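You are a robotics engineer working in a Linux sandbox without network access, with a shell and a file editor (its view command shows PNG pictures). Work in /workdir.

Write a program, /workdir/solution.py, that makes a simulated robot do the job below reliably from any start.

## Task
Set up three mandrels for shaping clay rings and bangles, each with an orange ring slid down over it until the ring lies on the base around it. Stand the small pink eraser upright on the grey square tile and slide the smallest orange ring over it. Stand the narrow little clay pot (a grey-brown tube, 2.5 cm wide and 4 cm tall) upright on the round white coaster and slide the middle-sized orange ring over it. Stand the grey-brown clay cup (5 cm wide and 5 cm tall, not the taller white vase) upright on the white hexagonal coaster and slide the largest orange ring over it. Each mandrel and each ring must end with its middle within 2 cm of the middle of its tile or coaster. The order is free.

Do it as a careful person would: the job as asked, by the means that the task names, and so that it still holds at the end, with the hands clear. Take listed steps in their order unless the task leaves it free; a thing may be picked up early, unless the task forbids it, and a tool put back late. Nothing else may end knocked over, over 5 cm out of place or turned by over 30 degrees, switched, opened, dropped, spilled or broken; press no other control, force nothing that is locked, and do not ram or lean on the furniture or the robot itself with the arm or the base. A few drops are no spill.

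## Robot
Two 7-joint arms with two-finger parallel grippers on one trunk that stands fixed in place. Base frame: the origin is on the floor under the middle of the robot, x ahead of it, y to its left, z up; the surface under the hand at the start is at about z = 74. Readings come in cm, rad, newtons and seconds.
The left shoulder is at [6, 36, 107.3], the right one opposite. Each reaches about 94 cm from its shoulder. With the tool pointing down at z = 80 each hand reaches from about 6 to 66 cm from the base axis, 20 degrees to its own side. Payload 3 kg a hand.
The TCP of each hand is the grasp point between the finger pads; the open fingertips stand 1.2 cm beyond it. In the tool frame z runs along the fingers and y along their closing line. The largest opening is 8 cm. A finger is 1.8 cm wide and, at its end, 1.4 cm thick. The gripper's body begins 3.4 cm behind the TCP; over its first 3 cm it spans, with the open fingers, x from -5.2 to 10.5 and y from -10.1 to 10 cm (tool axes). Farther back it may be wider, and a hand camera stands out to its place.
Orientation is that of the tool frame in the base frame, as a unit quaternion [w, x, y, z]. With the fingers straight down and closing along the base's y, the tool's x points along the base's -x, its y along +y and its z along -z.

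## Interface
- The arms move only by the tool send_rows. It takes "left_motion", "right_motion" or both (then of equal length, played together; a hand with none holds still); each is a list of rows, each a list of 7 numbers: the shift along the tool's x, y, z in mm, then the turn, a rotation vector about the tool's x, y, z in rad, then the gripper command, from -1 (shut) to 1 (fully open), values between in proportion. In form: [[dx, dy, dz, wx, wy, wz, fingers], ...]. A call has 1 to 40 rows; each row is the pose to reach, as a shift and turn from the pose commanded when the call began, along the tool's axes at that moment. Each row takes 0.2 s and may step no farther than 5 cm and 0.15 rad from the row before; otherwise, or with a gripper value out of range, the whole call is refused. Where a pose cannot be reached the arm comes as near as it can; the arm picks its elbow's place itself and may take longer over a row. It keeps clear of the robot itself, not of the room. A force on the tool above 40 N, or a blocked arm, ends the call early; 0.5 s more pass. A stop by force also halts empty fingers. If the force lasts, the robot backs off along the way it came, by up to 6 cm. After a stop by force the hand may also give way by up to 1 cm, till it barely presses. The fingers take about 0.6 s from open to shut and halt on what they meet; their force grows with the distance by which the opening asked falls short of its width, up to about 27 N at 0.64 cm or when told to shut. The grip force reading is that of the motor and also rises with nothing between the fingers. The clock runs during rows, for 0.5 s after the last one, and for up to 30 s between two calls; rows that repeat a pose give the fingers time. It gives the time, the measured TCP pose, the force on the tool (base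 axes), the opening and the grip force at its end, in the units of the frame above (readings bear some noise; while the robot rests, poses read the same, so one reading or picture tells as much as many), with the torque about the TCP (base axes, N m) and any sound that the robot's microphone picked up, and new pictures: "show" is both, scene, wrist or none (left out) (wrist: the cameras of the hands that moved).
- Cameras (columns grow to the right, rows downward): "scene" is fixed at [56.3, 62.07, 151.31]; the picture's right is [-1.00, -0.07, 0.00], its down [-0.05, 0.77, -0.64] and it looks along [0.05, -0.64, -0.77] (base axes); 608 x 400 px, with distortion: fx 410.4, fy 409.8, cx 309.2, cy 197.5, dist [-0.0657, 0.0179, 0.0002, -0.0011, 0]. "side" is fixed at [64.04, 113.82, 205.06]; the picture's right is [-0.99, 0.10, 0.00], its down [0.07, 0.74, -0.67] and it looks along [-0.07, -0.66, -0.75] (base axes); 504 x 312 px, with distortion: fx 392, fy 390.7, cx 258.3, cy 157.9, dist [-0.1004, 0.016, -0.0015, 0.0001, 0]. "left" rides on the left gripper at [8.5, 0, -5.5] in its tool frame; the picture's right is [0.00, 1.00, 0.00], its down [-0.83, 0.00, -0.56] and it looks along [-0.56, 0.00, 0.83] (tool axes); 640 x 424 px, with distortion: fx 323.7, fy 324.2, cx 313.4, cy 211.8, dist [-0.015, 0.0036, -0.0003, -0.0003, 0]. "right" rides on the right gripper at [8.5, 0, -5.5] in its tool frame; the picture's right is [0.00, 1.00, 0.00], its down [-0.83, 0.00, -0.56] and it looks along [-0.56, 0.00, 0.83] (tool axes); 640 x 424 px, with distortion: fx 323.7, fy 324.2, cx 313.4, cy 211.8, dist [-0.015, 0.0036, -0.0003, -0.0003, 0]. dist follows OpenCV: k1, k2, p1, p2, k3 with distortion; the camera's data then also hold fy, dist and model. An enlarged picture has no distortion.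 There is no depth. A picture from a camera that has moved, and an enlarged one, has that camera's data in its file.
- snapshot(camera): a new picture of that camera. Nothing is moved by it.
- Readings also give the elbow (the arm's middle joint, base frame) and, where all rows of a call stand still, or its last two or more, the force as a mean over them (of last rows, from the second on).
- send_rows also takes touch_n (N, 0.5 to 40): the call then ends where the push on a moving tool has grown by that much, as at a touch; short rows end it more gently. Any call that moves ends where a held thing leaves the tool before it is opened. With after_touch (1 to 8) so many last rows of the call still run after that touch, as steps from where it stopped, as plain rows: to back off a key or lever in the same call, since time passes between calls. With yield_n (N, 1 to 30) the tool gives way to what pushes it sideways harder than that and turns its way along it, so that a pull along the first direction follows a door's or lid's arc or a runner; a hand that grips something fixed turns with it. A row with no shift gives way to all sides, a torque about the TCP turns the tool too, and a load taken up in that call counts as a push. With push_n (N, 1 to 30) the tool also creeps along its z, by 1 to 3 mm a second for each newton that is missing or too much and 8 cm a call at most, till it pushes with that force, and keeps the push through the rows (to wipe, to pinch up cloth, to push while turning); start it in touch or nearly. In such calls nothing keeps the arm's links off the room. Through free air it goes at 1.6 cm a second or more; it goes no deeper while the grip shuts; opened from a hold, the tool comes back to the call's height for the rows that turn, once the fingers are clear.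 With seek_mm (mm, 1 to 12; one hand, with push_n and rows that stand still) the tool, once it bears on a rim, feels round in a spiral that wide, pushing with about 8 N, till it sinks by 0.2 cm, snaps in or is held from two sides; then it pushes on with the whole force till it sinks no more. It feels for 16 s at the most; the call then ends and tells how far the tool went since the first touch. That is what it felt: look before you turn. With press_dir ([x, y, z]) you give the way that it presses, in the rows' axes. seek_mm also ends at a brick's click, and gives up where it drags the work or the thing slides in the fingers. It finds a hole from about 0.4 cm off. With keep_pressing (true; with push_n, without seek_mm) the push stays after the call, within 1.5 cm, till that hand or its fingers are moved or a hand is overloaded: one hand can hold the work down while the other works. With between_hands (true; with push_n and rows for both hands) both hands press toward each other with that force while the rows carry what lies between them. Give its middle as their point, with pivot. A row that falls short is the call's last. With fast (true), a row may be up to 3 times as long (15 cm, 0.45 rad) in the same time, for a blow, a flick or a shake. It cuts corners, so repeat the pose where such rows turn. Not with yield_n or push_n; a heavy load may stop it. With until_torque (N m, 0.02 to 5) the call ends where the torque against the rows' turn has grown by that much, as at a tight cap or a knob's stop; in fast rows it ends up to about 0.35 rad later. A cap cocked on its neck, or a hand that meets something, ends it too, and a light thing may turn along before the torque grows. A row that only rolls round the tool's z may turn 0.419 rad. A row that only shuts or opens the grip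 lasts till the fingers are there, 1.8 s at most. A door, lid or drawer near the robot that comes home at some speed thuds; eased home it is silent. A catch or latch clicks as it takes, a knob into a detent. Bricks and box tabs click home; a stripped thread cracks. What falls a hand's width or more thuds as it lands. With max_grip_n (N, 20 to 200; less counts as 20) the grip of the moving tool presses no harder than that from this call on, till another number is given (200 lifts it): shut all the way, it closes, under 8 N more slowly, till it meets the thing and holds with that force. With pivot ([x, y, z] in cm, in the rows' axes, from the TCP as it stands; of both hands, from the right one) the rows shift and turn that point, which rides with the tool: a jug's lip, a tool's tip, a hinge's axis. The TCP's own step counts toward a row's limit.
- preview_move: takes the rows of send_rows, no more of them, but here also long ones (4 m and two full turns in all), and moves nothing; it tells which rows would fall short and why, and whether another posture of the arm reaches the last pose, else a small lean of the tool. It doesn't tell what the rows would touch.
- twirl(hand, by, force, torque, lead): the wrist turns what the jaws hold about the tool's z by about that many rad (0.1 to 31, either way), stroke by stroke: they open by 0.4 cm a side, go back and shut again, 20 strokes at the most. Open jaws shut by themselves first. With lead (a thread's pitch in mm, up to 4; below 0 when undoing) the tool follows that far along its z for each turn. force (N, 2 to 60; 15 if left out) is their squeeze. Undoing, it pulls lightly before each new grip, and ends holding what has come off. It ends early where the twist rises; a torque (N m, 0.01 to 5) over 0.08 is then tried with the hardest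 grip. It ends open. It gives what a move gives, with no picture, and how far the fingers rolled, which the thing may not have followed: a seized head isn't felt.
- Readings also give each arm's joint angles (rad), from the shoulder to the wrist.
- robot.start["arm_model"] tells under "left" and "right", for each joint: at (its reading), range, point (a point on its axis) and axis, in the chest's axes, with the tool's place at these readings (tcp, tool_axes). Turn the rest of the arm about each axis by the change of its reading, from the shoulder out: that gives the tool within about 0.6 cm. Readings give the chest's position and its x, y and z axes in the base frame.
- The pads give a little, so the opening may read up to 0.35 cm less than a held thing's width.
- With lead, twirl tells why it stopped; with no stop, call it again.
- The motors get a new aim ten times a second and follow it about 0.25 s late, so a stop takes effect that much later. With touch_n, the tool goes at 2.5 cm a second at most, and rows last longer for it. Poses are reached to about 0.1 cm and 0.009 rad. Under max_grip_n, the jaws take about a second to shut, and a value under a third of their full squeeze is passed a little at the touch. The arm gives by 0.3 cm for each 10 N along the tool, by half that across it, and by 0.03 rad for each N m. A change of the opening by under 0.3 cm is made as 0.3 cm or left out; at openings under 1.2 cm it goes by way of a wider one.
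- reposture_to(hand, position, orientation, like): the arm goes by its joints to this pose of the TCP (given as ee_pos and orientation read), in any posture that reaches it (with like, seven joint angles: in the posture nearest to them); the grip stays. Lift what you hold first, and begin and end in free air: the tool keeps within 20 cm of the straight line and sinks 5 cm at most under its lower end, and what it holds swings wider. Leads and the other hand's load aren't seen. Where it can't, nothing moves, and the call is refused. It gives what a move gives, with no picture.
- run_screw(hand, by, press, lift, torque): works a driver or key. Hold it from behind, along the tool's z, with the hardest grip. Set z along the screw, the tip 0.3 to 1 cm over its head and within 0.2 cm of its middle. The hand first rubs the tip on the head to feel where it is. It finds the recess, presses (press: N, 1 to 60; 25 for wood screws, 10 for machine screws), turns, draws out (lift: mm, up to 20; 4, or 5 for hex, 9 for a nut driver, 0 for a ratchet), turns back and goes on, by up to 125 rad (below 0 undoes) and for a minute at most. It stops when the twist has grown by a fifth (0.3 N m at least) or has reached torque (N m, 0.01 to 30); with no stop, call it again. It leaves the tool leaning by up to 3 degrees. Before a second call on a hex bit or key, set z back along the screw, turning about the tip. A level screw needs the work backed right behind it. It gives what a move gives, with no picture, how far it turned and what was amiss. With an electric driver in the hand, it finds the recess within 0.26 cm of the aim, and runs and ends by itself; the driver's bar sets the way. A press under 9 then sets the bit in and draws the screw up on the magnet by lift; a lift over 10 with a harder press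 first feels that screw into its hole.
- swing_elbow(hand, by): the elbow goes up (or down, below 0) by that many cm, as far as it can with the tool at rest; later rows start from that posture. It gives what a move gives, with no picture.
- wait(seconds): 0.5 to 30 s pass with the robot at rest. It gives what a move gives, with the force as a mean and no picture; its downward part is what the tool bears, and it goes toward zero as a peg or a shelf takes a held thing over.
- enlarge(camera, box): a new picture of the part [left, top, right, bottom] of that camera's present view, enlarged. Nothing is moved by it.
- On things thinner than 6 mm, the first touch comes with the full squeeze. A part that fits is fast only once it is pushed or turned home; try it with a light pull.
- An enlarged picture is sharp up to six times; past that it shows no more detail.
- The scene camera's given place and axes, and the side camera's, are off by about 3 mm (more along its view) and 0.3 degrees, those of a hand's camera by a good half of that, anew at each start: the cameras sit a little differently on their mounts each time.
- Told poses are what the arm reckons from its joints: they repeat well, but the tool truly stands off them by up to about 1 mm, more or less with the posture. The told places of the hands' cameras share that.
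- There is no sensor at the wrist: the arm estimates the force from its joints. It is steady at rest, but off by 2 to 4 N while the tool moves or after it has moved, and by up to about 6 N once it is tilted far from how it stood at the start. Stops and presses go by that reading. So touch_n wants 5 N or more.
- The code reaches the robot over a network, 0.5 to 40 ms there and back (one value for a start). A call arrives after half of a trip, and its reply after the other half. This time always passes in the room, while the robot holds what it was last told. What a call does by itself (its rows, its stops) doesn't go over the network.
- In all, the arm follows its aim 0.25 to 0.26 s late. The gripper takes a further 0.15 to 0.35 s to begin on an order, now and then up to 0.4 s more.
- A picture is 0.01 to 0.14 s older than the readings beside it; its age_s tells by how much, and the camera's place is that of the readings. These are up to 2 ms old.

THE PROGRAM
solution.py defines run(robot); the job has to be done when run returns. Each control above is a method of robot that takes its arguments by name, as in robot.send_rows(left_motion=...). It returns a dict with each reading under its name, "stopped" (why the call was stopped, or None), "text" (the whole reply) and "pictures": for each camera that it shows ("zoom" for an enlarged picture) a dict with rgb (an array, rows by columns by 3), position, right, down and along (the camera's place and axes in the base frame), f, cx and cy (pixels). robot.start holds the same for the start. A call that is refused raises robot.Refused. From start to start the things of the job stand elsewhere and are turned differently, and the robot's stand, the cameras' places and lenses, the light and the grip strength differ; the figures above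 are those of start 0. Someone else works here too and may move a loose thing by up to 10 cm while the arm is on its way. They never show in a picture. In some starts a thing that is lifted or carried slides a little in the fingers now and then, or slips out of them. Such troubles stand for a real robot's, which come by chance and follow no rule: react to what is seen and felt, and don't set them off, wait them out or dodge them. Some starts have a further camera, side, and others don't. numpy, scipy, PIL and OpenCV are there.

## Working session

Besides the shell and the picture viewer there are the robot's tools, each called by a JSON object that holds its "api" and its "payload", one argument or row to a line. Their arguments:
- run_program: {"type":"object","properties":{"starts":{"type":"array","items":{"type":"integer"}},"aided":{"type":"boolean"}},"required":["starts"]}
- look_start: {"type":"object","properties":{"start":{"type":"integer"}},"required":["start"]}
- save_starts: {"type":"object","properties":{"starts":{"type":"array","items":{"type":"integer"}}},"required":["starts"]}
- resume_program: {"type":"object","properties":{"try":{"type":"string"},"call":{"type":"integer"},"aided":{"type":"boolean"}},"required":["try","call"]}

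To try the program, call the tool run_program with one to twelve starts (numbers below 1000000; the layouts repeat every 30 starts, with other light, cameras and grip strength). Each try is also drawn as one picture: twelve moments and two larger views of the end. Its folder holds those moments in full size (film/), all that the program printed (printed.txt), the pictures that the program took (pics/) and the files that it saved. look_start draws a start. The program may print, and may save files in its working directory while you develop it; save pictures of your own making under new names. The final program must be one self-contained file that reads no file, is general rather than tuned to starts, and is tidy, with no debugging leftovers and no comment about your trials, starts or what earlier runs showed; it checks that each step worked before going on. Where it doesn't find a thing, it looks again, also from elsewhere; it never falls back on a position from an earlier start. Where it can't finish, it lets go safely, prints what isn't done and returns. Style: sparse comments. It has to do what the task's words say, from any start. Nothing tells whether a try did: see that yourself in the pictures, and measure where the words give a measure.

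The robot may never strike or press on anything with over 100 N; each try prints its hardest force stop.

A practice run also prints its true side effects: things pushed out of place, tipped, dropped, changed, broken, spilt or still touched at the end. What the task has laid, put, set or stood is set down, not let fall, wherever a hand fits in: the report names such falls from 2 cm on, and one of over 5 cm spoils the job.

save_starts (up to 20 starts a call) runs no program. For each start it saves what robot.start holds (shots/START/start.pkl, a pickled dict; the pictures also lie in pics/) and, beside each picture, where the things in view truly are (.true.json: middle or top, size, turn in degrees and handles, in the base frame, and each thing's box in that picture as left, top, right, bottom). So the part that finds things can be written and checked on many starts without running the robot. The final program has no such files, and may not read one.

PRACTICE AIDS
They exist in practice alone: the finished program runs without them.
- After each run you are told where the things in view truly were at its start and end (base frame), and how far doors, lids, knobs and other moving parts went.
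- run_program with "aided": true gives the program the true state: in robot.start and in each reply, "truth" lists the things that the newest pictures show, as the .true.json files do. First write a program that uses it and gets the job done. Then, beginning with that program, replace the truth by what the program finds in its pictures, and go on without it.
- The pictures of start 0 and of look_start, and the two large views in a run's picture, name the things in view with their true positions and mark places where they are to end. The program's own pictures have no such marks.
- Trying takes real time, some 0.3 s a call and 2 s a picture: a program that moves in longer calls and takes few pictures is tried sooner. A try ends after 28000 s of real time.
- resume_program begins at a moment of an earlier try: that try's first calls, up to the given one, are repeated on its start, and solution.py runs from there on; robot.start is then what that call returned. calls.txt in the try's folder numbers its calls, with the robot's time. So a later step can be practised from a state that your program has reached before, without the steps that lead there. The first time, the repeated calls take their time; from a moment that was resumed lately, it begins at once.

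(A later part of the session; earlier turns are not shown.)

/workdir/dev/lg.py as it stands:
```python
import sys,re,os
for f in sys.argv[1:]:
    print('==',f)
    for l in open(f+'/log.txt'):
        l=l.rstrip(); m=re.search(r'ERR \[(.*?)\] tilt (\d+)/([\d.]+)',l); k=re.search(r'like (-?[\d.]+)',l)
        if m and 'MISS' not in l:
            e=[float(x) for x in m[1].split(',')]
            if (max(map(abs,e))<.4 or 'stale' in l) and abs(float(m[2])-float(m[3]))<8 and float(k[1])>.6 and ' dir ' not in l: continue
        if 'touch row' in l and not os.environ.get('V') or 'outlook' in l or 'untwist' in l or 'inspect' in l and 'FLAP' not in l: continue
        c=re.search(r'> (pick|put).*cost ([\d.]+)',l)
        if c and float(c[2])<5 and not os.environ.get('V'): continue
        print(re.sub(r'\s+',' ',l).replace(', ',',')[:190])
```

{"api": "run_program", "payload": {
  "starts": [600,582,583,584,585,586,587,588,589,590,591,592],
  "aided": true
}}

```text
start 600: the program ran to its end; ended at 255 s after 179 calls; force stops 0; side effects: none; picture: runs/036_start600/film.png
truly, at the start (base frame, cm): pink eraser middle [46.2, -6.1, 75.2], turned 74.0 degrees; damp clay tile middle [68.6, -2.8, 74.3], turned -110.0 degrees; small shaping ring middle [71.0, 15.0, 75.0], turned -90.0 degrees; tall clay pot middle [47.8, 15.5, 76.1], turned 77.0 degrees; round clay coaster middle [58.0, 5.5, 74.3], turned -90.0 degrees; medium shaping ring middle [71.4, 21.8, 75.0], turned -52.0 degrees; damp clay cup middle [55.1, -11.2, 76.5], turned -104.0 degrees; hexagonal clay coaster middle [69.2, 7.9, 74.3], turned -1.0 degrees; large shaping ring middle [69.0, 32.0, 75.0], turned -90.0 degrees; near side flap middle [58.9, -17.6, 87.1], turned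 to 78.0 degrees (shut -90.0, open 78.0); clay chiminea middle [41.5, 23.5, 79.2], turned -106.0 degrees; front end flap middle [46.8, -29.1, 89.2], turned to 22.0 degrees (shut -90.0, open 22.0); sanding sponge middle [34.3, 32.2, 75.3]; paper towel middle [40.6, 19.6, 74.0], its own corners [[33.3, 27.5, 74.0], [34.1, 9.2, 74.0], [49.6, 10.4, 74.0], [46.0, 31.6, 74.0]], 100% lying open; emery cloth middle [44.1, 40.0, 74.3], its own corners [[39.1, 42.6, 75.5], [34.7, 35.4, 74.4], [55.8, 38.7, 74.5], [52.4, 43.4, 74.0]], 100% lying open; steel modelling tool middle [50.6, 18.1, 74.3], turned 91.0 degrees
truly, at the end (base frame, cm): pink eraser middle [68.5, -2.6, 75.9], turned 113.0 degrees; damp clay tile middle [68.7, -2.8, 74.3], turned -109.0 degrees; small shaping ring middle [68.6, -2.7, 75.7], turned -160.0 degrees; tall clay pot middle [57.8, 5.7, 76.7], turned 47.0 degrees; round clay coaster middle [58.1, 5.4, 74.3], turned -90.0 degrees; medium shaping ring middle [57.7, 5.5, 75.7], turned -62.0 degrees; damp clay cup middle [69.3, 7.7, 77.2], turned -43.0 degrees; hexagonal clay coaster middle [69.2, 7.9, 74.3], turned -1.0 degrees; large shaping ring middle [69.4, 7.7, 75.7], turned -120.0 degrees; art brush middle [69.0, 70.6, 86.6], turned -72.0 degrees; art brush middle [70.0, 71.2, 86.6], turned -40.0 degrees; art brush middle [70.5, 72.9, 86.6], turned 8.0 degrees; art brush middle [69.8, 74.0, 86.4], turned 5.0 degrees; clay roller middle [40.5, 68.0, 76.5], turned -90.0 degrees; care card middle [51.5, 59.0, 74.0], its own corners [[44.9, 55.6, 74.0], [57.6, 54.8, 74.0], [58.1, 62.3, 74.0], [45.4, 63.2, 74.0]], 100% lying open; wooden modelling spatula middle [51.5, 68.3, 74.2], turned 0.0 degrees
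truly, parts that move: near side flap turns from -90 (shut) to 78 (open) degrees: 78 at the start, 78 to 78 on the way, 78 at the end; front end flap turns from -90 (shut) to 22 (open) degrees: 22 at the start, 22 to 22 on the way, 22 at the end; far side flap turns from -90 (shut) to 26 (open) degrees: 26 at the start, 26 to 26 on the way, 26 at the end; back end flap turns from -90 (shut) to 48 (open) degrees: 48 at the start, 48 to 48 on the way, 48 at the end

start 582: the program ran to its end; ended at 414 s after 259 calls; force stops 0; side effects: none; picture: runs/036_start582/film.png
truly, at the start (base frame, cm): pink eraser middle [31.1, -29.1, 75.2], turned 36.0 degrees; damp clay tile middle [58.5, -17.7, 74.3], turned 127.0 degrees; small shaping ring middle [61.0, 10.0, 75.0], turned -90.0 degrees; tall clay pot middle [32.2, 9.0, 76.1], turned -90.0 degrees; round clay coaster middle [48.0, 0.5, 74.3], turned -90.0 degrees; medium shaping ring middle [61.0, 18.0, 75.0], turned -90.0 degrees; damp clay cup middle [26.0, -11.0, 76.6], turned -90.0 degrees; hexagonal clay coaster middle [45.3, -16.8, 74.3], turned 76.0 degrees; large shaping ring middle [60.5, 25.9, 75.0], turned 168.0 degrees; back end flap middle [64.2, -31.1, 88.3], turned to 48.0 degrees (shut -90.0, open 48.0); near side flap middle [48.9, -22.6, 87.1], turned to 78.0 degrees (shut -90.0, open 78.0); far side flap middle [50.8, -40.7, 89.4], turned to 26.0 degrees (shut -90.0, open 26.0); packing paper middle [58.7, -34.2, 81.2], its own corners [[58.0, -28.4, 74.4], [56.1, -37.9, 74.4], [56.1, -38.0, 85.9], [58.5, -28.2, 86.8]], 11% lying open; sandpaper middle [47.8, 16.9, 74.5], its own corners [[42.7, 22.5, 74.8], [44.0, 7.2, 74.0], [55.7, 12.7, 74.2], [50.3, 26.6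, 75.5]], 100% lying open; front end flap middle [36.8, -34.1, 89.2], turned to 22.0 degrees (shut -90.0, open 22.0); ball stylus middle [47.1, 24.2, 74.5], turned -61.0 degrees
truly, at the end (base frame, cm): pink eraser middle [58.4, -16.4, 75.9], turned 78.0 degrees; damp clay tile middle [58.5, -17.7, 74.3], turned 127.0 degrees; small shaping ring middle [58.5, -16.9, 75.7], turned -67.0 degrees; tall clay pot middle [47.8, 0.6, 76.7], turned -160.0 degrees; round clay coaster middle [48.1, 0.5, 74.3], turned -90.0 degrees; medium shaping ring middle [47.8, 0.6, 75.7], turned -171.0 degrees; damp clay cup middle [45.3, -16.5, 77.2], turned -46.0 degrees; hexagonal clay coaster middle [45.3, -16.8, 74.3], turned 76.0 degrees; large shaping ring middle [45.3, -16.8, 75.7], turned 138.0 degrees; far side flap middle [50.8, -40.7, 89.4], turned to 26.0 degrees (shut -90.0, open 26.0); front end flap middle [36.8, -34.1, 89.2], turned to 22.0 degrees (shut -90.0, open 22.0); pink sponge middle [40.0, 43.5, 75.6]; back end flap middle [64.2, -31.1, 88.3], turned to 48.0 degrees (shut -90.0, open 48.0); packing paper middle [58.7, -34.2, 81.2], its own corners [[58.0, -28.4, 74.4], [56.1, -37.9, 74.4], [56.1, -38.0, 85.9], [58.5, -28.2, 86.8]], 11% lying open; canvas board middle [24.5, 63.0, 74.6], turned -90.0 degrees; cardboard box middle [49.9, -32.7, 80.2], turned -84.0 degrees
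truly, parts that move: back end flap turns from -90 (shut) to 48 (open) degrees: 48 at the start, 48 to 48 on the way, 48 at the end; near side flap turns from -90 (shut) to 78 (open) degrees: 78 at the start, 77.5 to 78 on the way, 77.5 at the end; far side flap turns from -90 (shut) to 26 (open) degrees: 26 at the start, 26 to 26 on the way, 26 at the end; front end flap turns from -90 (shut) to 22 (open) degrees: 22 at the start, 22 to 22 on the way, 22 at the end

start 583: the program ran to its end; ended at 281 s after 188 calls; force stops 1, the hardest at 40 N; side effects: none; picture: runs/036_start583/film.png
truly, at the start (base frame, cm): pink eraser middle [36.1, -33.4, 75.2], turned 16.0 degrees; damp clay tile middle [60.5, -16.0, 74.3], turned 80.0 degrees; small shaping ring middle [61.1, 4.0, 75.0], turned -155.0 degrees; tall clay pot middle [44.3, 6.7, 76.1], turned 173.0 degrees; round clay coaster middle [53.0, 0.5, 74.3], turned -90.0 degrees; medium shaping ring middle [67.3, 6.5, 75.0], turned 94.0 degrees; damp clay cup middle [48.8, -16.3, 76.5], turned -100.0 degrees; hexagonal clay coaster middle [66.7, -3.9, 74.3], turned 99.0 degrees; large shaping ring middle [64.7, 19.4, 75.0], turned -76.0 degrees; near side flap middle [53.9, -22.6, 87.1], turned to 78.0 degrees (shut -90.0, open 78.0); front end flap middle [41.8, -34.1, 89.2], turned to 22.0 degrees (shut -90.0, open 22.0); far side flap middle [55.8, -40.7, 89.4], turned to 26.0 degrees (shut -90.0, open 26.0); cardboard box middle [54.9, -32.7, 80.2], turned -84.0 degrees; clay pack middle [47.8, -33.5, 77.4], turned -85.0 degrees; back end flap middle [69.2, -31.1, 88.3], turned to 48.0 degrees (shut -90.0, open 48.0); clay pack middle [56.1, -32.5, 77.4], turned -83.0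 degrees
truly, at the end (base frame, cm): pink eraser middle [60.5, -14.7, 75.9], turned -45.0 degrees; damp clay tile middle [60.5, -16.0, 74.3], turned 80.0 degrees; small shaping ring middle [60.6, -14.9, 75.7], turned -125.0 degrees; tall clay pot middle [53.0, 0.5, 76.7], turned 163.0 degrees; round clay coaster middle [53.1, 0.5, 74.3], turned -90.0 degrees; medium shaping ring middle [52.9, 0.5, 75.7], turned 54.0 degrees; damp clay cup middle [66.8, -3.9, 77.2], turned -19.0 degrees; hexagonal clay coaster middle [66.7, -3.9, 74.3], turned 99.0 degrees; large shaping ring middle [66.9, -3.8, 75.7], turned -76.0 degrees; art brush middle [64.0, 65.6, 86.6], turned -72.0 degrees; art brush middle [65.0, 66.3, 86.6], turned -40.0 degrees; art brush middle [65.5, 67.9, 86.6], turned 8.0 degrees; art brush middle [64.8, 69.0, 86.4], turned 5.0 degrees; far side flap middle [55.8, -40.7, 89.4], turned to 26.0 degrees (shut -90.0, open 26.0); brush jar middle [63.3, 67.6, 81.5], turned -90.0 degrees; clay roller middle [35.5, 63.0, 76.5], turned -90.0 degrees
truly, parts that move: near side flap turns from -90 (shut) to 78 (open) degrees: 78 at the start, 78 to 78 on the way, 78 at the end; front end flap turns from -90 (shut) to 22 (open) degrees: 22 at the start, 22 to 22 on the way, 22 at the end; far side flap turns from -90 (shut) to 26 (open) degrees: 26 at the start, 26 to 26 on the way, 26 at the end; back end flap turns from -90 (shut) to 48 (open) degrees: 48 at the start, 48 to 48 on the way, 48 at the end

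start 584: the program ran to its end; ended at 283 s after 198 calls; force stops 0; side effects: none; picture: runs/036_start584/film.png
truly, at the start (base frame, cm): pink eraser middle [44.5, -17.9, 75.2], turned -90.0 degrees; damp clay tile middle [57.5, -9.0, 74.3], turned -90.0 degrees; small shaping ring middle [66.0, 10.0, 75.0], turned -90.0 degrees; tall clay pot middle [37.2, 9.0, 76.1], turned -90.0 degrees; round clay coaster middle [53.0, 0.5, 74.3], turned -90.0 degrees; medium shaping ring middle [66.0, 18.0, 75.0], turned -90.0 degrees; damp clay cup middle [31.0, -11.0, 76.6], turned -90.0 degrees; hexagonal clay coaster middle [63.0, 0.0, 74.3], turned -90.0 degrees; large shaping ring middle [64.0, 27.0, 75.0], turned -90.0 degrees; near side flap middle [53.9, -22.6, 87.1], turned to 78.0 degrees (shut -90.0, open 78.0); front end flap middle [41.8, -34.1, 89.2], turned to 22.0 degrees (shut -90.0, open 22.0); back end flap middle [69.2, -31.1, 88.3], turned to 48.0 degrees (shut -90.0, open 48.0); far side flap middle [55.8, -40.7, 89.4], turned to 26.0 degrees (shut -90.0, open 26.0); packing paper middle [63.7, -34.2, 81.2], its own corners [[63.0, -28.4, 74.4], [61.1, -37.9, 74.4], [61.1, -38.0, 85.9], [63.5, -28.2, 86.8]], 11% lying open; cardboard box middle [54.9, -32.7, 80.2], turned -84.0 degrees; clay pack middle [56.1, -32.5, 77.4], turned -83.0 degrees
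truly, at the end (base frame, cm): pink eraser middle [57.5, -8.9, 75.9], turned -60.0 degrees; damp clay tile middle [57.6, -9.0, 74.3], turned -90.0 degrees; small shaping ring middle [57.6, -9.1, 75.7], turned -130.0 degrees; tall clay pot middle [53.0, 0.6, 76.7], turned 180.0 degrees; round clay coaster middle [53.0, 0.5, 74.3], turned -90.0 degrees; medium shaping ring middle [53.0, 0.6, 75.7], turned -108.0 degrees; damp clay cup middle [63.0, -0.1, 77.2], turned -70.0 degrees; hexagonal clay coaster middle [63.0, -0.1, 74.3], turned -90.0 degrees; large shaping ring middle [63.1, -0.1, 75.7], turned -100.0 degrees; art brush middle [64.0, 65.6, 86.6], turned -72.0 degrees; art brush middle [65.0, 66.3, 86.6], turned -40.0 degrees; art brush middle [65.5, 67.9, 86.6], turned 8.0 degrees; art brush middle [64.8, 69.0, 86.4], turned 5.0 degrees; far side flap middle [55.8, -40.7, 89.4], turned to 26.0 degrees (shut -90.0, open 26.0); brush jar middle [63.3, 67.6, 81.5], turned -90.0 degrees; wooden modelling spatula middle [46.5, 63.3, 74.2], turned 0.0 degrees
truly, parts that move: near side flap turns from -90 (shut) to 78 (open) degrees: 78 at the start, 78 to 78 on the way, 78 at the end; front end flap turns from -90 (shut) to 22 (open) degrees: 22 at the start, 22 to 22 on the way, 22 at the end; back end flap turns from -90 (shut) to 48 (open) degrees: 48 at the start, 48 to 48 on the way, 48 at the end; far side flap turns from -90 (shut) to 26 (open) degrees: 26 at the start, 26 to 26 on the way, 26 at the end

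start 585: the program ran to its end; ended at 278 s after 191 calls; force stops 0; side effects: none; picture: runs/036_start585/film.png
truly, at the start (base frame, cm): pink eraser middle [64.0, -16.2, 75.2], turned 180.0 degrees; damp clay tile middle [56.4, -15.7, 74.3], turned 25.0 degrees; small shaping ring middle [62.9, 13.4, 75.0], turned 96.0 degrees; tall clay pot middle [40.8, 10.3, 76.1], turned -90.0 degrees; round clay coaster middle [53.0, 0.5, 74.3], turned -90.0 degrees; medium shaping ring middle [67.7, 19.4, 75.0], turned -5.0 degrees; damp clay cup middle [27.9, -29.0, 76.5], turned -133.0 degrees; hexagonal clay coaster middle [63.2, -3.1, 74.3], turned 51.0 degrees; large shaping ring middle [64.0, 27.0, 75.0], turned -90.0 degrees; near side flap middle [53.9, -22.6, 87.1], turned to 78.0 degrees (shut -90.0, open 78.0); front end flap middle [41.8, -34.1, 89.2], turned to 22.0 degrees (shut -90.0, open 22.0); back end flap middle [69.2, -31.1, 88.3], turned to 48.0 degrees (shut -90.0, open 48.0); far side flap middle [55.8, -40.7, 89.4], turned to 26.0 degrees (shut -90.0, open 26.0); ball stylus middle [52.1, 24.2, 74.5], turned -61.0 degrees; cardboard box middle [54.9, -32.7, 80.2], turned -84.0 degrees; clay crumb middle [51.6, -9.7, 74.3], turned -50.0 degrees
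truly, at the end (base frame, cm): pink eraser middle [56.4, -14.4, 75.9], turned 170.0 degrees; damp clay tile middle [56.4, -15.7, 74.3], turned 25.0 degrees; small shaping ring middle [56.4, -14.6, 75.7], turned 3.0 degrees; tall clay pot middle [53.0, 0.5, 76.7], turned -110.0 degrees; round clay coaster middle [53.0, 0.5, 74.3], turned -90.0 degrees; medium shaping ring middle [52.9, 0.5, 75.7], turned -63.0 degrees; damp clay cup middle [63.1, -3.1, 77.2], turned -32.0 degrees; hexagonal clay coaster middle [63.2, -3.1, 74.3], turned 51.0 degrees; large shaping ring middle [63.2, -3.1, 75.7], turned -110.0 degrees; art brush middle [64.0, 65.6, 86.6], turned -72.0 degrees; art brush middle [65.0, 66.3, 86.6], turned -40.0 degrees; art brush middle [64.8, 69.0, 86.4], turned 5.0 degrees; art brush middle [65.5, 67.9, 86.6], turned 8.0 degrees; far side flap middle [55.8, -40.7, 89.4], turned to 26.0 degrees (shut -90.0, open 26.0); brush jar middle [63.3, 67.6, 81.5], turned -90.0 degrees; wooden modelling spatula middle [46.5, 63.3, 74.2], turned 0.0 degrees
truly, parts that move: near side flap turns from -90 (shut) to 78 (open) degrees: 78 at the start, 78 to 78 on the way, 78 at the end; front end flap turns from -90 (shut) to 22 (open) degrees: 22 at the start, 22 to 22 on the way, 22 at the end; back end flap turns from -90 (shut) to 48 (open) degrees: 48 at the start, 48 to 48 on the way, 48 at the end; far side flap turns from -90 (shut) to 26 (open) degrees: 26 at the start, 26 to 26 on the way, 26 at the end

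start 586: the program ran to its end; ended at 294 s after 203 calls; force stops 0; side effects: none; picture: runs/036_start586/film.png
truly, at the start (base frame, cm): pink eraser middle [45.9, -6.1, 75.2], turned 86.0 degrees; damp clay tile middle [49.0, -16.9, 74.3], turned 94.0 degrees; small shaping ring middle [59.4, 5.1, 75.0], turned 164.0 degrees; tall clay pot middle [37.8, 12.3, 76.1], turned -165.0 degrees; round clay coaster middle [48.0, 0.5, 74.3], turned -90.0 degrees; medium shaping ring middle [59.4, 18.9, 75.0], turned 155.0 degrees; damp clay cup middle [30.0, -10.8, 76.5], turned -97.0 degrees; hexagonal clay coaster middle [59.2, -6.3, 74.3], turned 114.0 degrees; large shaping ring middle [59.0, 27.0, 75.0], turned -90.0 degrees; near side flap middle [48.9, -22.6, 87.1], turned to 78.0 degrees (shut -90.0, open 78.0); front end flap middle [36.8, -34.1, 89.2], turned to 22.0 degrees (shut -90.0, open 22.0); back end flap middle [64.2, -31.1, 88.3], turned to 48.0 degrees (shut -90.0, open 48.0); far side flap middle [50.8, -40.7, 89.4], turned to 26.0 degrees (shut -90.0, open 26.0); packing paper middle [58.7, -34.2, 81.2], its own corners [[58.0, -28.4, 74.4], [56.1, -37.9, 74.4], [56.1, -38.0, 85.9], [58.5, -28.2, 86.8]], 11% lying open; cardboard box middle [49.9, -32.7, 80.2], turned -84.0 degrees; clay pack middle [51.1, -32.5, 77.4], turned -83.0 degrees
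truly, at the end (base frame, cm): damp clay tile middle [49.0, -16.9, 74.3], turned 94.0 degrees; small shaping ring middle [49.0, -16.0, 75.7], turned 144.0 degrees; tall clay pot middle [48.0, 0.5, 76.7], turned 65.0 degrees; round clay coaster middle [48.0, 0.5, 74.3], turned -90.0 degrees; medium shaping ring middle [47.9, 0.5, 75.7], turned 76.0 degrees; damp clay cup middle [59.2, -6.3, 77.2], turned -78.0 degrees; hexagonal clay coaster middle [59.2, -6.3, 74.3], turned 114.0 degrees; large shaping ring middle [59.3, -6.4, 75.7], turned -110.0 degrees; art brush middle [59.0, 65.6, 86.6], turned -72.0 degrees; art brush middle [60.0, 66.3, 86.6], turned -40.0 degrees; art brush middle [60.5, 67.9, 86.6], turned 8.0 degrees; art brush middle [59.8, 69.0, 86.4], turned 5.0 degrees; far side flap middle [50.8, -40.7, 89.4], turned to 26.0 degrees (shut -90.0, open 26.0); brush jar middle [58.3, 67.6, 81.5], turned -90.0 degrees; wooden modelling spatula middle [41.5, 63.3, 74.2], turned 0.0 degrees; water bowl middle [42.5, 73.5, 76.8], turned -90.0 degrees
truly, parts that move: near side flap turns from -90 (shut) to 78 (open) degrees: 78 at the start, 78 to 78 on the way, 78 at the end; front end flap turns from -90 (shut) to 22 (open) degrees: 22 at the start, 22 to 22 on the way, 22 at the end; back end flap turns from -90 (shut) to 48 (open) degrees: 48 at the start, 48 to 48 on the way, 48 at the end; far side flap turns from -90 (shut) to 26 (open) degrees: 26 at the start, 26 to 26 on the way, 26 at the end

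start 587: the program ran to its end; ended at 262 s after 181 calls; force stops 0; side effects: none; picture: runs/036_start587/film.png
truly, at the start (base frame, cm): pink eraser middle [55.1, -20.2, 75.2], turned 57.0 degrees; damp clay tile middle [66.4, -15.8, 74.3], turned 146.0 degrees; small shaping ring middle [68.0, 9.7, 75.0], turned 20.0 degrees; tall clay pot middle [48.9, 9.9, 76.1], turned -6.0 degrees; round clay coaster middle [58.0, 0.5, 74.3], turned -90.0 degrees; medium shaping ring middle [69.3, 18.1, 75.0], turned -130.0 degrees; damp clay cup middle [40.0, -30.9, 76.5], turned 157.0 degrees; hexagonal clay coaster middle [68.3, 2.2, 74.3], turned -3.0 degrees; large shaping ring middle [69.0, 27.0, 75.0], turned -90.0 degrees; near side flap middle [58.9, -22.6, 87.1], turned to 78.0 degrees (shut -90.0, open 78.0); clay chiminea middle [41.5, 18.5, 79.2], turned -106.0 degrees; front end flap middle [46.8, -34.1, 89.2], turned to 22.0 degrees (shut -90.0, open 22.0); far side flap middle [60.8, -40.7, 89.4], turned to 26.0 degrees (shut -90.0, open 26.0); sanding sponge middle [34.3, 27.2, 75.3]; ball stylus middle [57.1, 24.2, 74.5], turned -61.0 degrees; emery cloth middle [44.1, 35.0, 74.3], its own corners [[39.1, 37.6, 75.5], [34.7, 30.4, 74.4], [55.8, 33.7, 74.5], [52.4, 38.4, 74.0]], 100% lying open
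truly, at the end (base frame, cm): pink eraser middle [66.5, -14.7, 75.9], turned 76.0 degrees; damp clay tile middle [66.5, -15.9, 74.3], turned 146.0 degrees; small shaping ring middle [66.6, -14.9, 75.7], turned 20.0 degrees; tall clay pot middle [58.1, 0.5, 76.7], turned -36.0 degrees; round clay coaster middle [58.0, 0.5, 74.3], turned -90.0 degrees; medium shaping ring middle [58.1, 0.5, 75.7], turned 151.0 degrees; damp clay cup middle [68.3, 2.1, 77.2], turned 147.0 degrees; hexagonal clay coaster middle [68.3, 2.2, 74.3], turned -3.0 degrees; large shaping ring middle [68.3, 2.2, 75.7], turned -111.0 degrees; art brush middle [69.0, 65.6, 86.6], turned -72.0 degrees; art brush middle [70.0, 66.2, 86.6], turned -40.0 degrees; art brush middle [70.5, 67.9, 86.6], turned 8.0 degrees; far side flap middle [60.8, -40.7, 89.4], turned to 26.0 degrees (shut -90.0, open 26.0); front end flap middle [46.8, -34.1, 89.2], turned to 22.0 degrees (shut -90.0, open 22.0); care card middle [51.5, 54.0, 74.0], its own corners [[44.9, 50.6, 74.0], [57.6, 49.8, 74.0], [58.1, 57.3, 74.0], [45.4, 58.2, 74.0]], 100% lying open; canvas board middle [34.5, 63.0, 74.6], turned -90.0 degrees
truly, parts that move: near side flap turns from -90 (shut) to 78 (open) degrees: 78 at the start, 78 to 78 on the way, 78 at the end; front end flap turns from -90 (shut) to 22 (open) degrees: 22 at the start, 22 to 22 on the way, 22 at the end; far side flap turns from -90 (shut) to 26 (open) degrees: 26 at the start, 26 to 26 on the way, 26 at the end; back end flap turns from -90 (shut) to 48 (open) degrees: 48 at the start, 48 to 48 on the way, 48 at the end

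start 588: the program ran to its end; ended at 290 s after 199 calls; force stops 0; side effects: none; picture: runs/036_start588/film.png
truly, at the start (base frame, cm): pink eraser middle [59.0, -11.6, 75.2], turned 129.0 degrees; damp clay tile middle [57.5, -4.0, 74.3], turned -90.0 degrees; small shaping ring middle [64.3, 14.5, 75.0], turned 42.0 degrees; tall clay pot middle [28.3, 25.4, 76.1], turned 104.0 degrees; round clay coaster middle [53.0, 5.5, 74.3], turned -90.0 degrees; medium shaping ring middle [66.0, 23.0, 75.0], turned -90.0 degrees; damp clay cup middle [31.0, -6.0, 76.6], turned -90.0 degrees; hexagonal clay coaster middle [66.4, 4.6, 74.3], turned -3.0 degrees; large shaping ring middle [64.0, 32.0, 75.0], turned -90.0 degrees; near side flap middle [53.9, -17.6, 87.1], turned to 78.0 degrees (shut -90.0, open 78.0); back end flap middle [69.2, -26.1, 88.3], turned to 48.0 degrees (shut -90.0, open 48.0); far side flap middle [55.8, -35.7, 89.4], turned to 26.0 degrees (shut -90.0, open 26.0); packing paper middle [63.7, -29.2, 81.2], its own corners [[63.0, -23.4, 74.4], [61.1, -32.9, 74.4], [61.1, -33.0, 85.9], [63.5, -23.2, 86.8]], 11% lying open; cardboard box middle [54.9, -27.7, 80.2], turned -84.0 degrees; clay pack middle [56.1, -27.5, 77.4], turned -83.0 degrees; clay pack middle [47.8, -28.5, 77.4], turned -85.0 degrees
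truly, at the end (base frame, cm): pink eraser middle [57.6, -4.0, 75.9], turned 119.0 degrees; damp clay tile middle [57.5, -4.0, 74.3], turned -90.0 degrees; small shaping ring middle [57.7, -4.1, 75.7], turned 22.0 degrees; tall clay pot middle [53.1, 5.4, 76.7], turned 24.0 degrees; round clay coaster middle [53.0, 5.5, 74.3], turned -90.0 degrees; medium shaping ring middle [53.1, 5.3, 75.7], turned -110.0 degrees; damp clay cup middle [66.4, 4.6, 77.2], turned -20.0 degrees; hexagonal clay coaster middle [66.4, 4.6, 74.3], turned -3.0 degrees; large shaping ring middle [66.5, 4.5, 75.7], turned -120.0 degrees; art brush middle [64.0, 70.6, 86.6], turned -72.0 degrees; art brush middle [65.0, 71.3, 86.6], turned -40.0 degrees; art brush middle [65.5, 72.9, 86.6], turned 8.0 degrees; art brush middle [64.8, 74.0, 86.4], turned 5.0 degrees; far side flap middle [55.8, -35.7, 89.4], turned to 26.0 degrees (shut -90.0, open 26.0); brush jar middle [63.3, 72.6, 81.5], turned -90.0 degrees; care card middle [46.5, 59.0, 74.0], its own corners [[39.9, 55.6, 74.0], [52.6, 54.8, 74.0], [53.1, 62.3, 74.0], [40.4, 63.2, 74.0]], 100% lying open
truly, parts that move: near side flap turns from -90 (shut) to 78 (open) degrees: 78 at the start, 78 to 78 on the way, 78 at the end; back end flap turns from -90 (shut) to 48 (open) degrees: 48 at the start, 48 to 48 on the way, 48 at the end; far side flap turns from -90 (shut) to 26 (open) degrees: 26 at the start, 26 to 26 on the way, 26 at the end; front end flap turns from -90 (shut) to 22 (open) degrees: 22 at the start, 22 to 22 on the way, 22 at the end

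start 589: the program ran to its end; ended at 257 s after 179 calls; force stops 0; side effects: none; picture: runs/036_start589/film.png
truly, at the start (base frame, cm): pink eraser middle [51.0, -13.0, 75.2], turned -168.0 degrees; damp clay tile middle [63.9, -12.0, 74.3], turned 39.0 degrees; small shaping ring middle [70.7, 11.2, 75.0], turned -69.0 degrees; tall clay pot middle [48.1, 13.6, 76.1], turned 121.0 degrees; round clay coaster middle [58.0, 0.5, 74.3], turned -90.0 degrees; medium shaping ring middle [69.5, 18.4, 75.0], turned -118.0 degrees; damp clay cup middle [38.2, -35.1, 76.5], turned 109.0 degrees; hexagonal clay coaster middle [70.4, 0.0, 74.3], turned -171.0 degrees; large shaping ring middle [69.0, 27.0, 75.0], turned -90.0 degrees; near side flap middle [58.9, -22.6, 87.1], turned to 78.0 degrees (shut -90.0, open 78.0); far side flap middle [60.8, -40.7, 89.4], turned to 26.0 degrees (shut -90.0, open 26.0); back end flap middle [74.2, -31.0, 88.3], turned to 48.0 degrees (shut -90.0, open 48.0); front end flap middle [46.8, -34.1, 89.2], turned to 22.0 degrees (shut -90.0, open 22.0); packing paper middle [68.7, -34.2, 81.2], its own corners [[68.0, -28.4, 74.4], [66.1, -37.9, 74.4], [66.1, -38.0, 85.9], [68.5, -28.2, 86.8]], 11% lying open; cardboard box middle [59.9, -32.7, 80.2], turned -84.0 degrees; clay pack middle [61.1, -32.5, 77.4], turned -83.0 degrees
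truly, at the end (base frame, cm): pink eraser middle [63.9, -11.8, 75.9], turned -167.0 degrees; damp clay tile middle [63.9, -12.0, 74.3], turned 39.0 degrees; small shaping ring middle [64.0, -11.9, 75.7], turned -99.0 degrees; tall clay pot middle [57.9, 0.6, 76.7], turned 81.0 degrees; round clay coaster middle [58.0, 0.5, 74.3], turned -90.0 degrees; medium shaping ring middle [57.8, 0.4, 75.7], turned -121.0 degrees; damp clay cup middle [70.5, 0.0, 77.2], turned 99.0 degrees; hexagonal clay coaster middle [70.4, 0.0, 74.3], turned -171.0 degrees; large shaping ring middle [70.4, 0.1, 75.7], turned -100.0 degrees; far side flap middle [60.8, -40.7, 89.4], turned to 26.0 degrees (shut -90.0, open 26.0); clay roller middle [40.5, 63.0, 76.5], turned -90.0 degrees; front end flap middle [46.8, -34.1, 89.2], turned to 22.0 degrees (shut -90.0, open 22.0); care card middle [51.5, 54.0, 74.0], its own corners [[44.9, 50.7, 74.0], [57.6, 49.8, 74.0], [58.1, 57.3, 74.0], [45.4, 58.2, 74.0]], 100% lying open; canvas board middle [34.5, 63.0, 74.6], turned -90.0 degrees; ink pad middle [63.4, 55.5, 74.7], turned -90.0 degrees; pink sponge middle [50.0, 43.5, 75.6]
truly, parts that move: near side flap turns from -90 (shut) to 78 (open) degrees: 78 at the start, 78 to 78 on the way, 78 at the end; far side flap turns from -90 (shut) to 26 (open) degrees: 26 at the start, 26 to 26 on the way, 26 at the end; back end flap turns from -90 (shut) to 48 (open) degrees: 48 at the start, 48 to 48 on the way, 48 at the end; front end flap turns from -90 (shut) to 22 (open) degrees: 22 at the start, 22 to 22 on the way, 22 at the end

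start 590: the program ran to its end; ended at 289 s after 198 calls; force stops 0; side effects: none; picture: runs/036_start590/film.png
truly, at the start (base frame, cm): pink eraser middle [31.0, -2.7, 75.2], turned 154.0 degrees; damp clay tile middle [66.9, -9.2, 74.3], turned 136.0 degrees; small shaping ring middle [71.0, 15.0, 75.0], turned -90.0 degrees; tall clay pot middle [45.8, 11.8, 76.1], turned -176.0 degrees; round clay coaster middle [61.3, 2.3, 74.3], turned -23.0 degrees; medium shaping ring middle [69.2, 24.4, 75.0], turned -103.0 degrees; damp clay cup middle [36.0, -6.0, 76.6], turned -90.0 degrees; hexagonal clay coaster middle [71.7, 6.3, 74.3], turned 105.0 degrees; large shaping ring middle [69.0, 32.0, 75.0], turned -90.0 degrees; near side flap middle [58.9, -17.6, 87.1], turned to 78.0 degrees (shut -90.0, open 78.0); clay chiminea middle [41.5, 23.5, 79.2], turned -106.0 degrees; sanding sponge middle [34.3, 32.2, 75.3]; back end flap middle [74.2, -26.1, 88.3], turned to 48.0 degrees (shut -90.0, open 48.0); emery cloth middle [44.1, 40.0, 74.3], its own corners [[39.1, 42.6, 75.5], [34.7, 35.4, 74.4], [55.8, 38.7, 74.5], [52.4, 43.4, 74.0]], 100% lying open; paper towel middle [40.6, 19.6, 74.0], its own corners [[33.3, 27.5, 74.0], [34.1, 9.2, 74.0], [49.6, 10.4, 74.0], [46.0, 31.6, 74.0]], 100% lying open; ball stylus middle [57.1, 29.2, 74.5], turned -61.0 degrees
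truly, at the end (base frame, cm): pink eraser middle [66.9, -9.1, 75.9], turned 175.0 degrees; damp clay tile middle [66.9, -9.2, 74.3], turned 136.0 degrees; small shaping ring middle [67.0, -9.4, 75.7], turned -151.0 degrees; tall clay pot middle [61.4, 2.3, 76.7], turned 164.0 degrees; round clay coaster middle [61.3, 2.3, 74.3], turned -23.0 degrees; medium shaping ring middle [61.4, 2.2, 75.7], turned 177.0 degrees; damp clay cup middle [71.6, 6.3, 77.2], turned -20.0 degrees; hexagonal clay coaster middle [71.7, 6.3, 74.3], turned 105.0 degrees; large shaping ring middle [71.7, 6.2, 75.7], turned -59.0 degrees; far side flap middle [60.8, -35.7, 89.4], turned to 26.0 degrees (shut -90.0, open 26.0); pink sponge middle [50.0, 48.5, 75.6]; rubber stamp middle [60.5, 49.5, 77.7], turned -80.0 degrees; ink pad middle [63.4, 60.5, 74.7], turned -90.0 degrees; front end flap middle [46.8, -29.1, 89.2], turned to 22.0 degrees (shut -90.0, open 22.0); ink pad lid middle [70.7, 60.5, 74.5], turned to 180.0 degrees (shut 0.0, open 180.0); emery cloth middle [44.1, 40.0, 74.3], its own corners [[39.1, 42.6, 75.5], [34.7, 35.4, 74.4], [55.8, 38.7, 74.5], [52.4, 43.4, 74.0]], 100% lying open
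truly, parts that move: near side flap turns from -90 (shut) to 78 (open) degrees: 78 at the start, 78 to 78 on the way, 78 at the end; back end flap turns from -90 (shut) to 48 (open) degrees: 48 at the start, 48 to 48 on the way, 48 at the end; front end flap turns from -90 (shut) to 22 (open) degrees: 22 at the start, 22 to 22 on the way, 22 at the end; far side flap turns from -90 (shut) to 26 (open) degrees: 26 at the start, 26 to 26 on the way, 26 at the end; ink pad lid turns from 0 (shut) to 180 (open) degrees: 180 at the start, 180 to 180 on the way, 180 at the end
Trying again: the pink eraser is not where it was.

start 591: the program ran to its end; ended at 276 s after 189 calls; force stops 0; side effects: none; picture: runs/036_start591/film.png
truly, at the start (base frame, cm): pink eraser middle [35.6, -34.1, 75.2], turned -32.0 degrees; damp clay tile middle [61.4, -12.2, 74.3], turned -163.0 degrees; small shaping ring middle [66.0, 10.0, 75.0], turned -90.0 degrees; tall clay pot middle [40.8, 9.3, 76.1], turned -76.0 degrees; round clay coaster middle [53.3, -2.2, 74.3], turned 179.0 degrees; medium shaping ring middle [66.7, 16.3, 75.0], turned 28.0 degrees; damp clay cup middle [31.0, -11.0, 76.6], turned -90.0 degrees; hexagonal clay coaster middle [66.0, -0.7, 74.3], turned -127.0 degrees; large shaping ring middle [64.0, 27.0, 75.0], turned -90.0 degrees; back end flap middle [69.2, -31.1, 88.3], turned to 48.0 degrees (shut -90.0, open 48.0); far side flap middle [55.8, -40.7, 89.4], turned to 26.0 degrees (shut -90.0, open 26.0); near side flap middle [53.9, -22.6, 87.1], turned to 78.0 degrees (shut -90.0, open 78.0); packing paper middle [63.7, -34.2, 81.2], its own corners [[63.0, -28.4, 74.4], [61.1, -37.9, 74.4], [61.1, -38.0, 85.9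], [63.5, -28.2, 86.8]], 11% lying open; front end flap middle [41.8, -34.1, 89.2], turned to 22.0 degrees (shut -90.0, open 22.0); cardboard box middle [54.9, -32.7, 80.2], turned -84.0 degrees; clay pack middle [56.1, -32.5, 77.4], turned -83.0 degrees
truly, at the end (base frame, cm): pink eraser middle [61.5, -12.3, 75.9], turned -122.0 degrees; damp clay tile middle [61.5, -12.3, 74.3], turned -163.0 degrees; small shaping ring middle [61.6, -12.6, 75.7], turned 160.0 degrees; tall clay pot middle [53.3, -2.2, 76.7], turned -16.0 degrees; round clay coaster middle [53.3, -2.3, 74.3], turned 179.0 degrees; medium shaping ring middle [53.3, -2.2, 75.7], turned -2.0 degrees; damp clay cup middle [66.0, -0.8, 77.2], turned -20.0 degrees; hexagonal clay coaster middle [66.0, -0.7, 74.3], turned -127.0 degrees; large shaping ring middle [66.1, -0.8, 75.7], turned -90.0 degrees; far side flap middle [55.8, -40.7, 89.4], turned to 26.0 degrees (shut -90.0, open 26.0); front end flap middle [41.8, -34.1, 89.2], turned to 22.0 degrees (shut -90.0, open 22.0); ink pad middle [58.4, 55.5, 74.7], turned -90.0 degrees; rubber stamp middle [55.5, 44.5, 77.7], turned -80.0 degrees; ink pad lid middle [65.7, 55.5, 74.5], turned to 180.0 degrees (shut 0.0, open 180.0); clay pack middle [47.8, -33.5, 77.4], turned -85.0 degrees; packing paper middle [63.7, -34.2, 81.2], its own corners [[63.0, -28.4, 74.4], [61.1, -37.9, 74.4], [61.1, -38.0, 85.9], [63.5, -28.2, 86.8]], 11% lying open
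truly, parts that move: back end flap turns from -90 (shut) to 48 (open) degrees: 48 at the start, 48 to 48 on the way, 48 at the end; far side flap turns from -90 (shut) to 26 (open) degrees: 26 at the start, 26 to 26 on the way, 26 at the end; near side flap turns from -90 (shut) to 78 (open) degrees: 78 at the start, 78 to 78 on the way, 78 at the end; front end flap turns from -90 (shut) to 22 (open) degrees: 22 at the start, 22 to 22 on the way, 22 at the end; ink pad lid turns from 0 (shut) to 180 (open) degrees: 180 at the start, 180 to 180 on the way, 180 at the end

start 592: the program ran to its end; ended at 331 s after 200 calls; force stops 0; side effects: none; picture: runs/036_start592/film.png
truly, at the start (base frame, cm): pink eraser middle [54.8, -15.0, 75.2], turned -180.0 degrees; damp clay tile middle [64.6, -18.0, 74.3], turned 54.0 degrees; small shaping ring middle [68.1, 11.6, 75.0], turned 144.0 degrees; tall clay pot middle [46.9, 7.4, 76.1], turned 108.0 degrees; round clay coaster middle [58.0, 0.5, 74.3], turned -90.0 degrees; medium shaping ring middle [71.9, 19.3, 75.0], turned -167.0 degrees; damp clay cup middle [36.0, -11.0, 76.6], turned -90.0 degrees; hexagonal clay coaster middle [71.6, -4.3, 74.3], turned 88.0 degrees; large shaping ring middle [69.0, 27.0, 75.0], turned -90.0 degrees; near side flap middle [58.9, -22.6, 87.1], turned to 78.0 degrees (shut -90.0, open 78.0); far side flap middle [60.8, -40.7, 89.4], turned to 26.0 degrees (shut -90.0, open 26.0); back end flap middle [74.2, -31.1, 88.3], turned to 48.0 degrees (shut -90.0, open 48.0); front end flap middle [46.8, -34.1, 89.2], turned to 22.0 degrees (shut -90.0, open 22.0); packing paper middle [68.7, -34.2, 81.2], its own corners [[68.0, -28.4, 74.4],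 [66.1, -37.9, 74.4], [66.1, -38.0, 85.9], [68.5, -28.2, 86.8]], 11% lying open; cardboard box middle [59.9, -32.7, 80.2], turned -84.0 degrees; clay pack middle [61.1, -32.5, 77.4], turned -83.0 degrees
truly, at the end (base frame, cm): pink eraser middle [64.6, -16.7, 75.9], turned -170.0 degrees; damp clay tile middle [64.6, -18.0, 74.3], turned 54.0 degrees; small shaping ring middle [64.7, -17.0, 75.7], turned 144.0 degrees; tall clay pot middle [58.1, 0.5, 76.7], turned 88.0 degrees; round clay coaster middle [58.0, 0.5, 74.3], turned -90.0 degrees; medium shaping ring middle [58.0, 0.5, 75.7], turned -175.0 degrees; damp clay cup middle [71.5, -4.3, 77.2], turned -10.0 degrees; hexagonal clay coaster middle [71.6, -4.3, 74.3], turned 88.0 degrees; large shaping ring middle [71.6, -4.4, 75.7], turned -120.0 degrees; art brush middle [69.0, 65.6, 86.6], turned -72.0 degrees; far side flap middle [60.8, -40.7, 89.4], turned to 26.0 degrees (shut -90.0, open 26.0); clay roller middle [40.5, 63.0, 76.5], turned -90.0 degrees; front end flap middle [46.8, -34.1, 89.2], turned to 22.0 degrees (shut -90.0, open 22.0); care card middle [51.5, 54.0, 74.0], its own corners [[44.9, 50.6, 74.0], [57.6, 49.8, 74.0], [58.1, 57.3, 74.0], [45.4, 58.2, 74.0]], 100% lying open; canvas board middle [34.5, 63.0, 74.6], turned -90.0 degrees; ink pad middle [63.4, 55.5, 74.7], turned -90.0 degrees
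truly, parts that move: near side flap turns from -90 (shut) to 78 (open) degrees: 78 at the start, 78 to 78 on the way, 78 at the end; far side flap turns from -90 (shut) to 26 (open) degrees: 26 at the start, 26 to 26 on the way, 26 at the end; back end flap turns from -90 (shut) to 48 (open) degrees: 48 at the start, 48 to 48 on the way, 48 at the end; front end flap turns from -90 (shut) to 22 (open) degrees: 22 at the start, 22 to 22 on the way, 22 at the end
```

```bash
cd /workdir && python3 dev/lg.py runs/036_start583 | tail -80; grep "END mem" runs/036_*/log.txt
```

```text
== runs/036_start583
[0 0s] > survey
[37 37s] > pick eraser left [35.82,-33.33,75.87,-30.0,-24.0] aside 3 cost 13.2
[50 89s] load [0.13,-0.03,0.67] up -24 w 1.43 like 0.44 ERR [-0.01,-0.04,0.0] tilt 0/0
[85 139s] send_rows put {} stopped in row 2 (left hand): the force on the tool passed its limit at 40 N (the readings are from after the stop); the commanded pose is now the measured one
[101 160s] load [0.08,-0.03,1.23] up 0 w 2.48 like 0.60 ERR [-0.04,0.01,-0.14] tilt 0/1
[135 205s] find cup 1 cup@[48.72,-16.25,76.5] like 0.53 ERR [-0.08,0.05,0.0] tilt 0/0
[182 270s] > leave
[188 281s] END mem 236
runs/036_start582/log.txt:[259 414s] END mem 235
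runs/036_start583/log.txt:[188 281s] END mem 236
runs/036_start584/log.txt:[198 283s] END mem 233
runs/036_start585/log.txt:[191 278s] END mem 234
runs/036_start586/log.txt:[203 294s] END mem 249
runs/036_start587/log.txt:[181 262s] END mem 232
runs/036_start588/log.txt:[198 290s] END mem 234
runs/036_start589/log.txt:[179 257s] END mem 240
runs/036_start590/log.txt:[198 289s] END mem 232
runs/036_start591/log.txt:[189 276s] END mem 231
runs/036_start592/log.txt:[200 331s] END mem 236
runs/036_start600/log.txt:[179 255s] END mem 243
```

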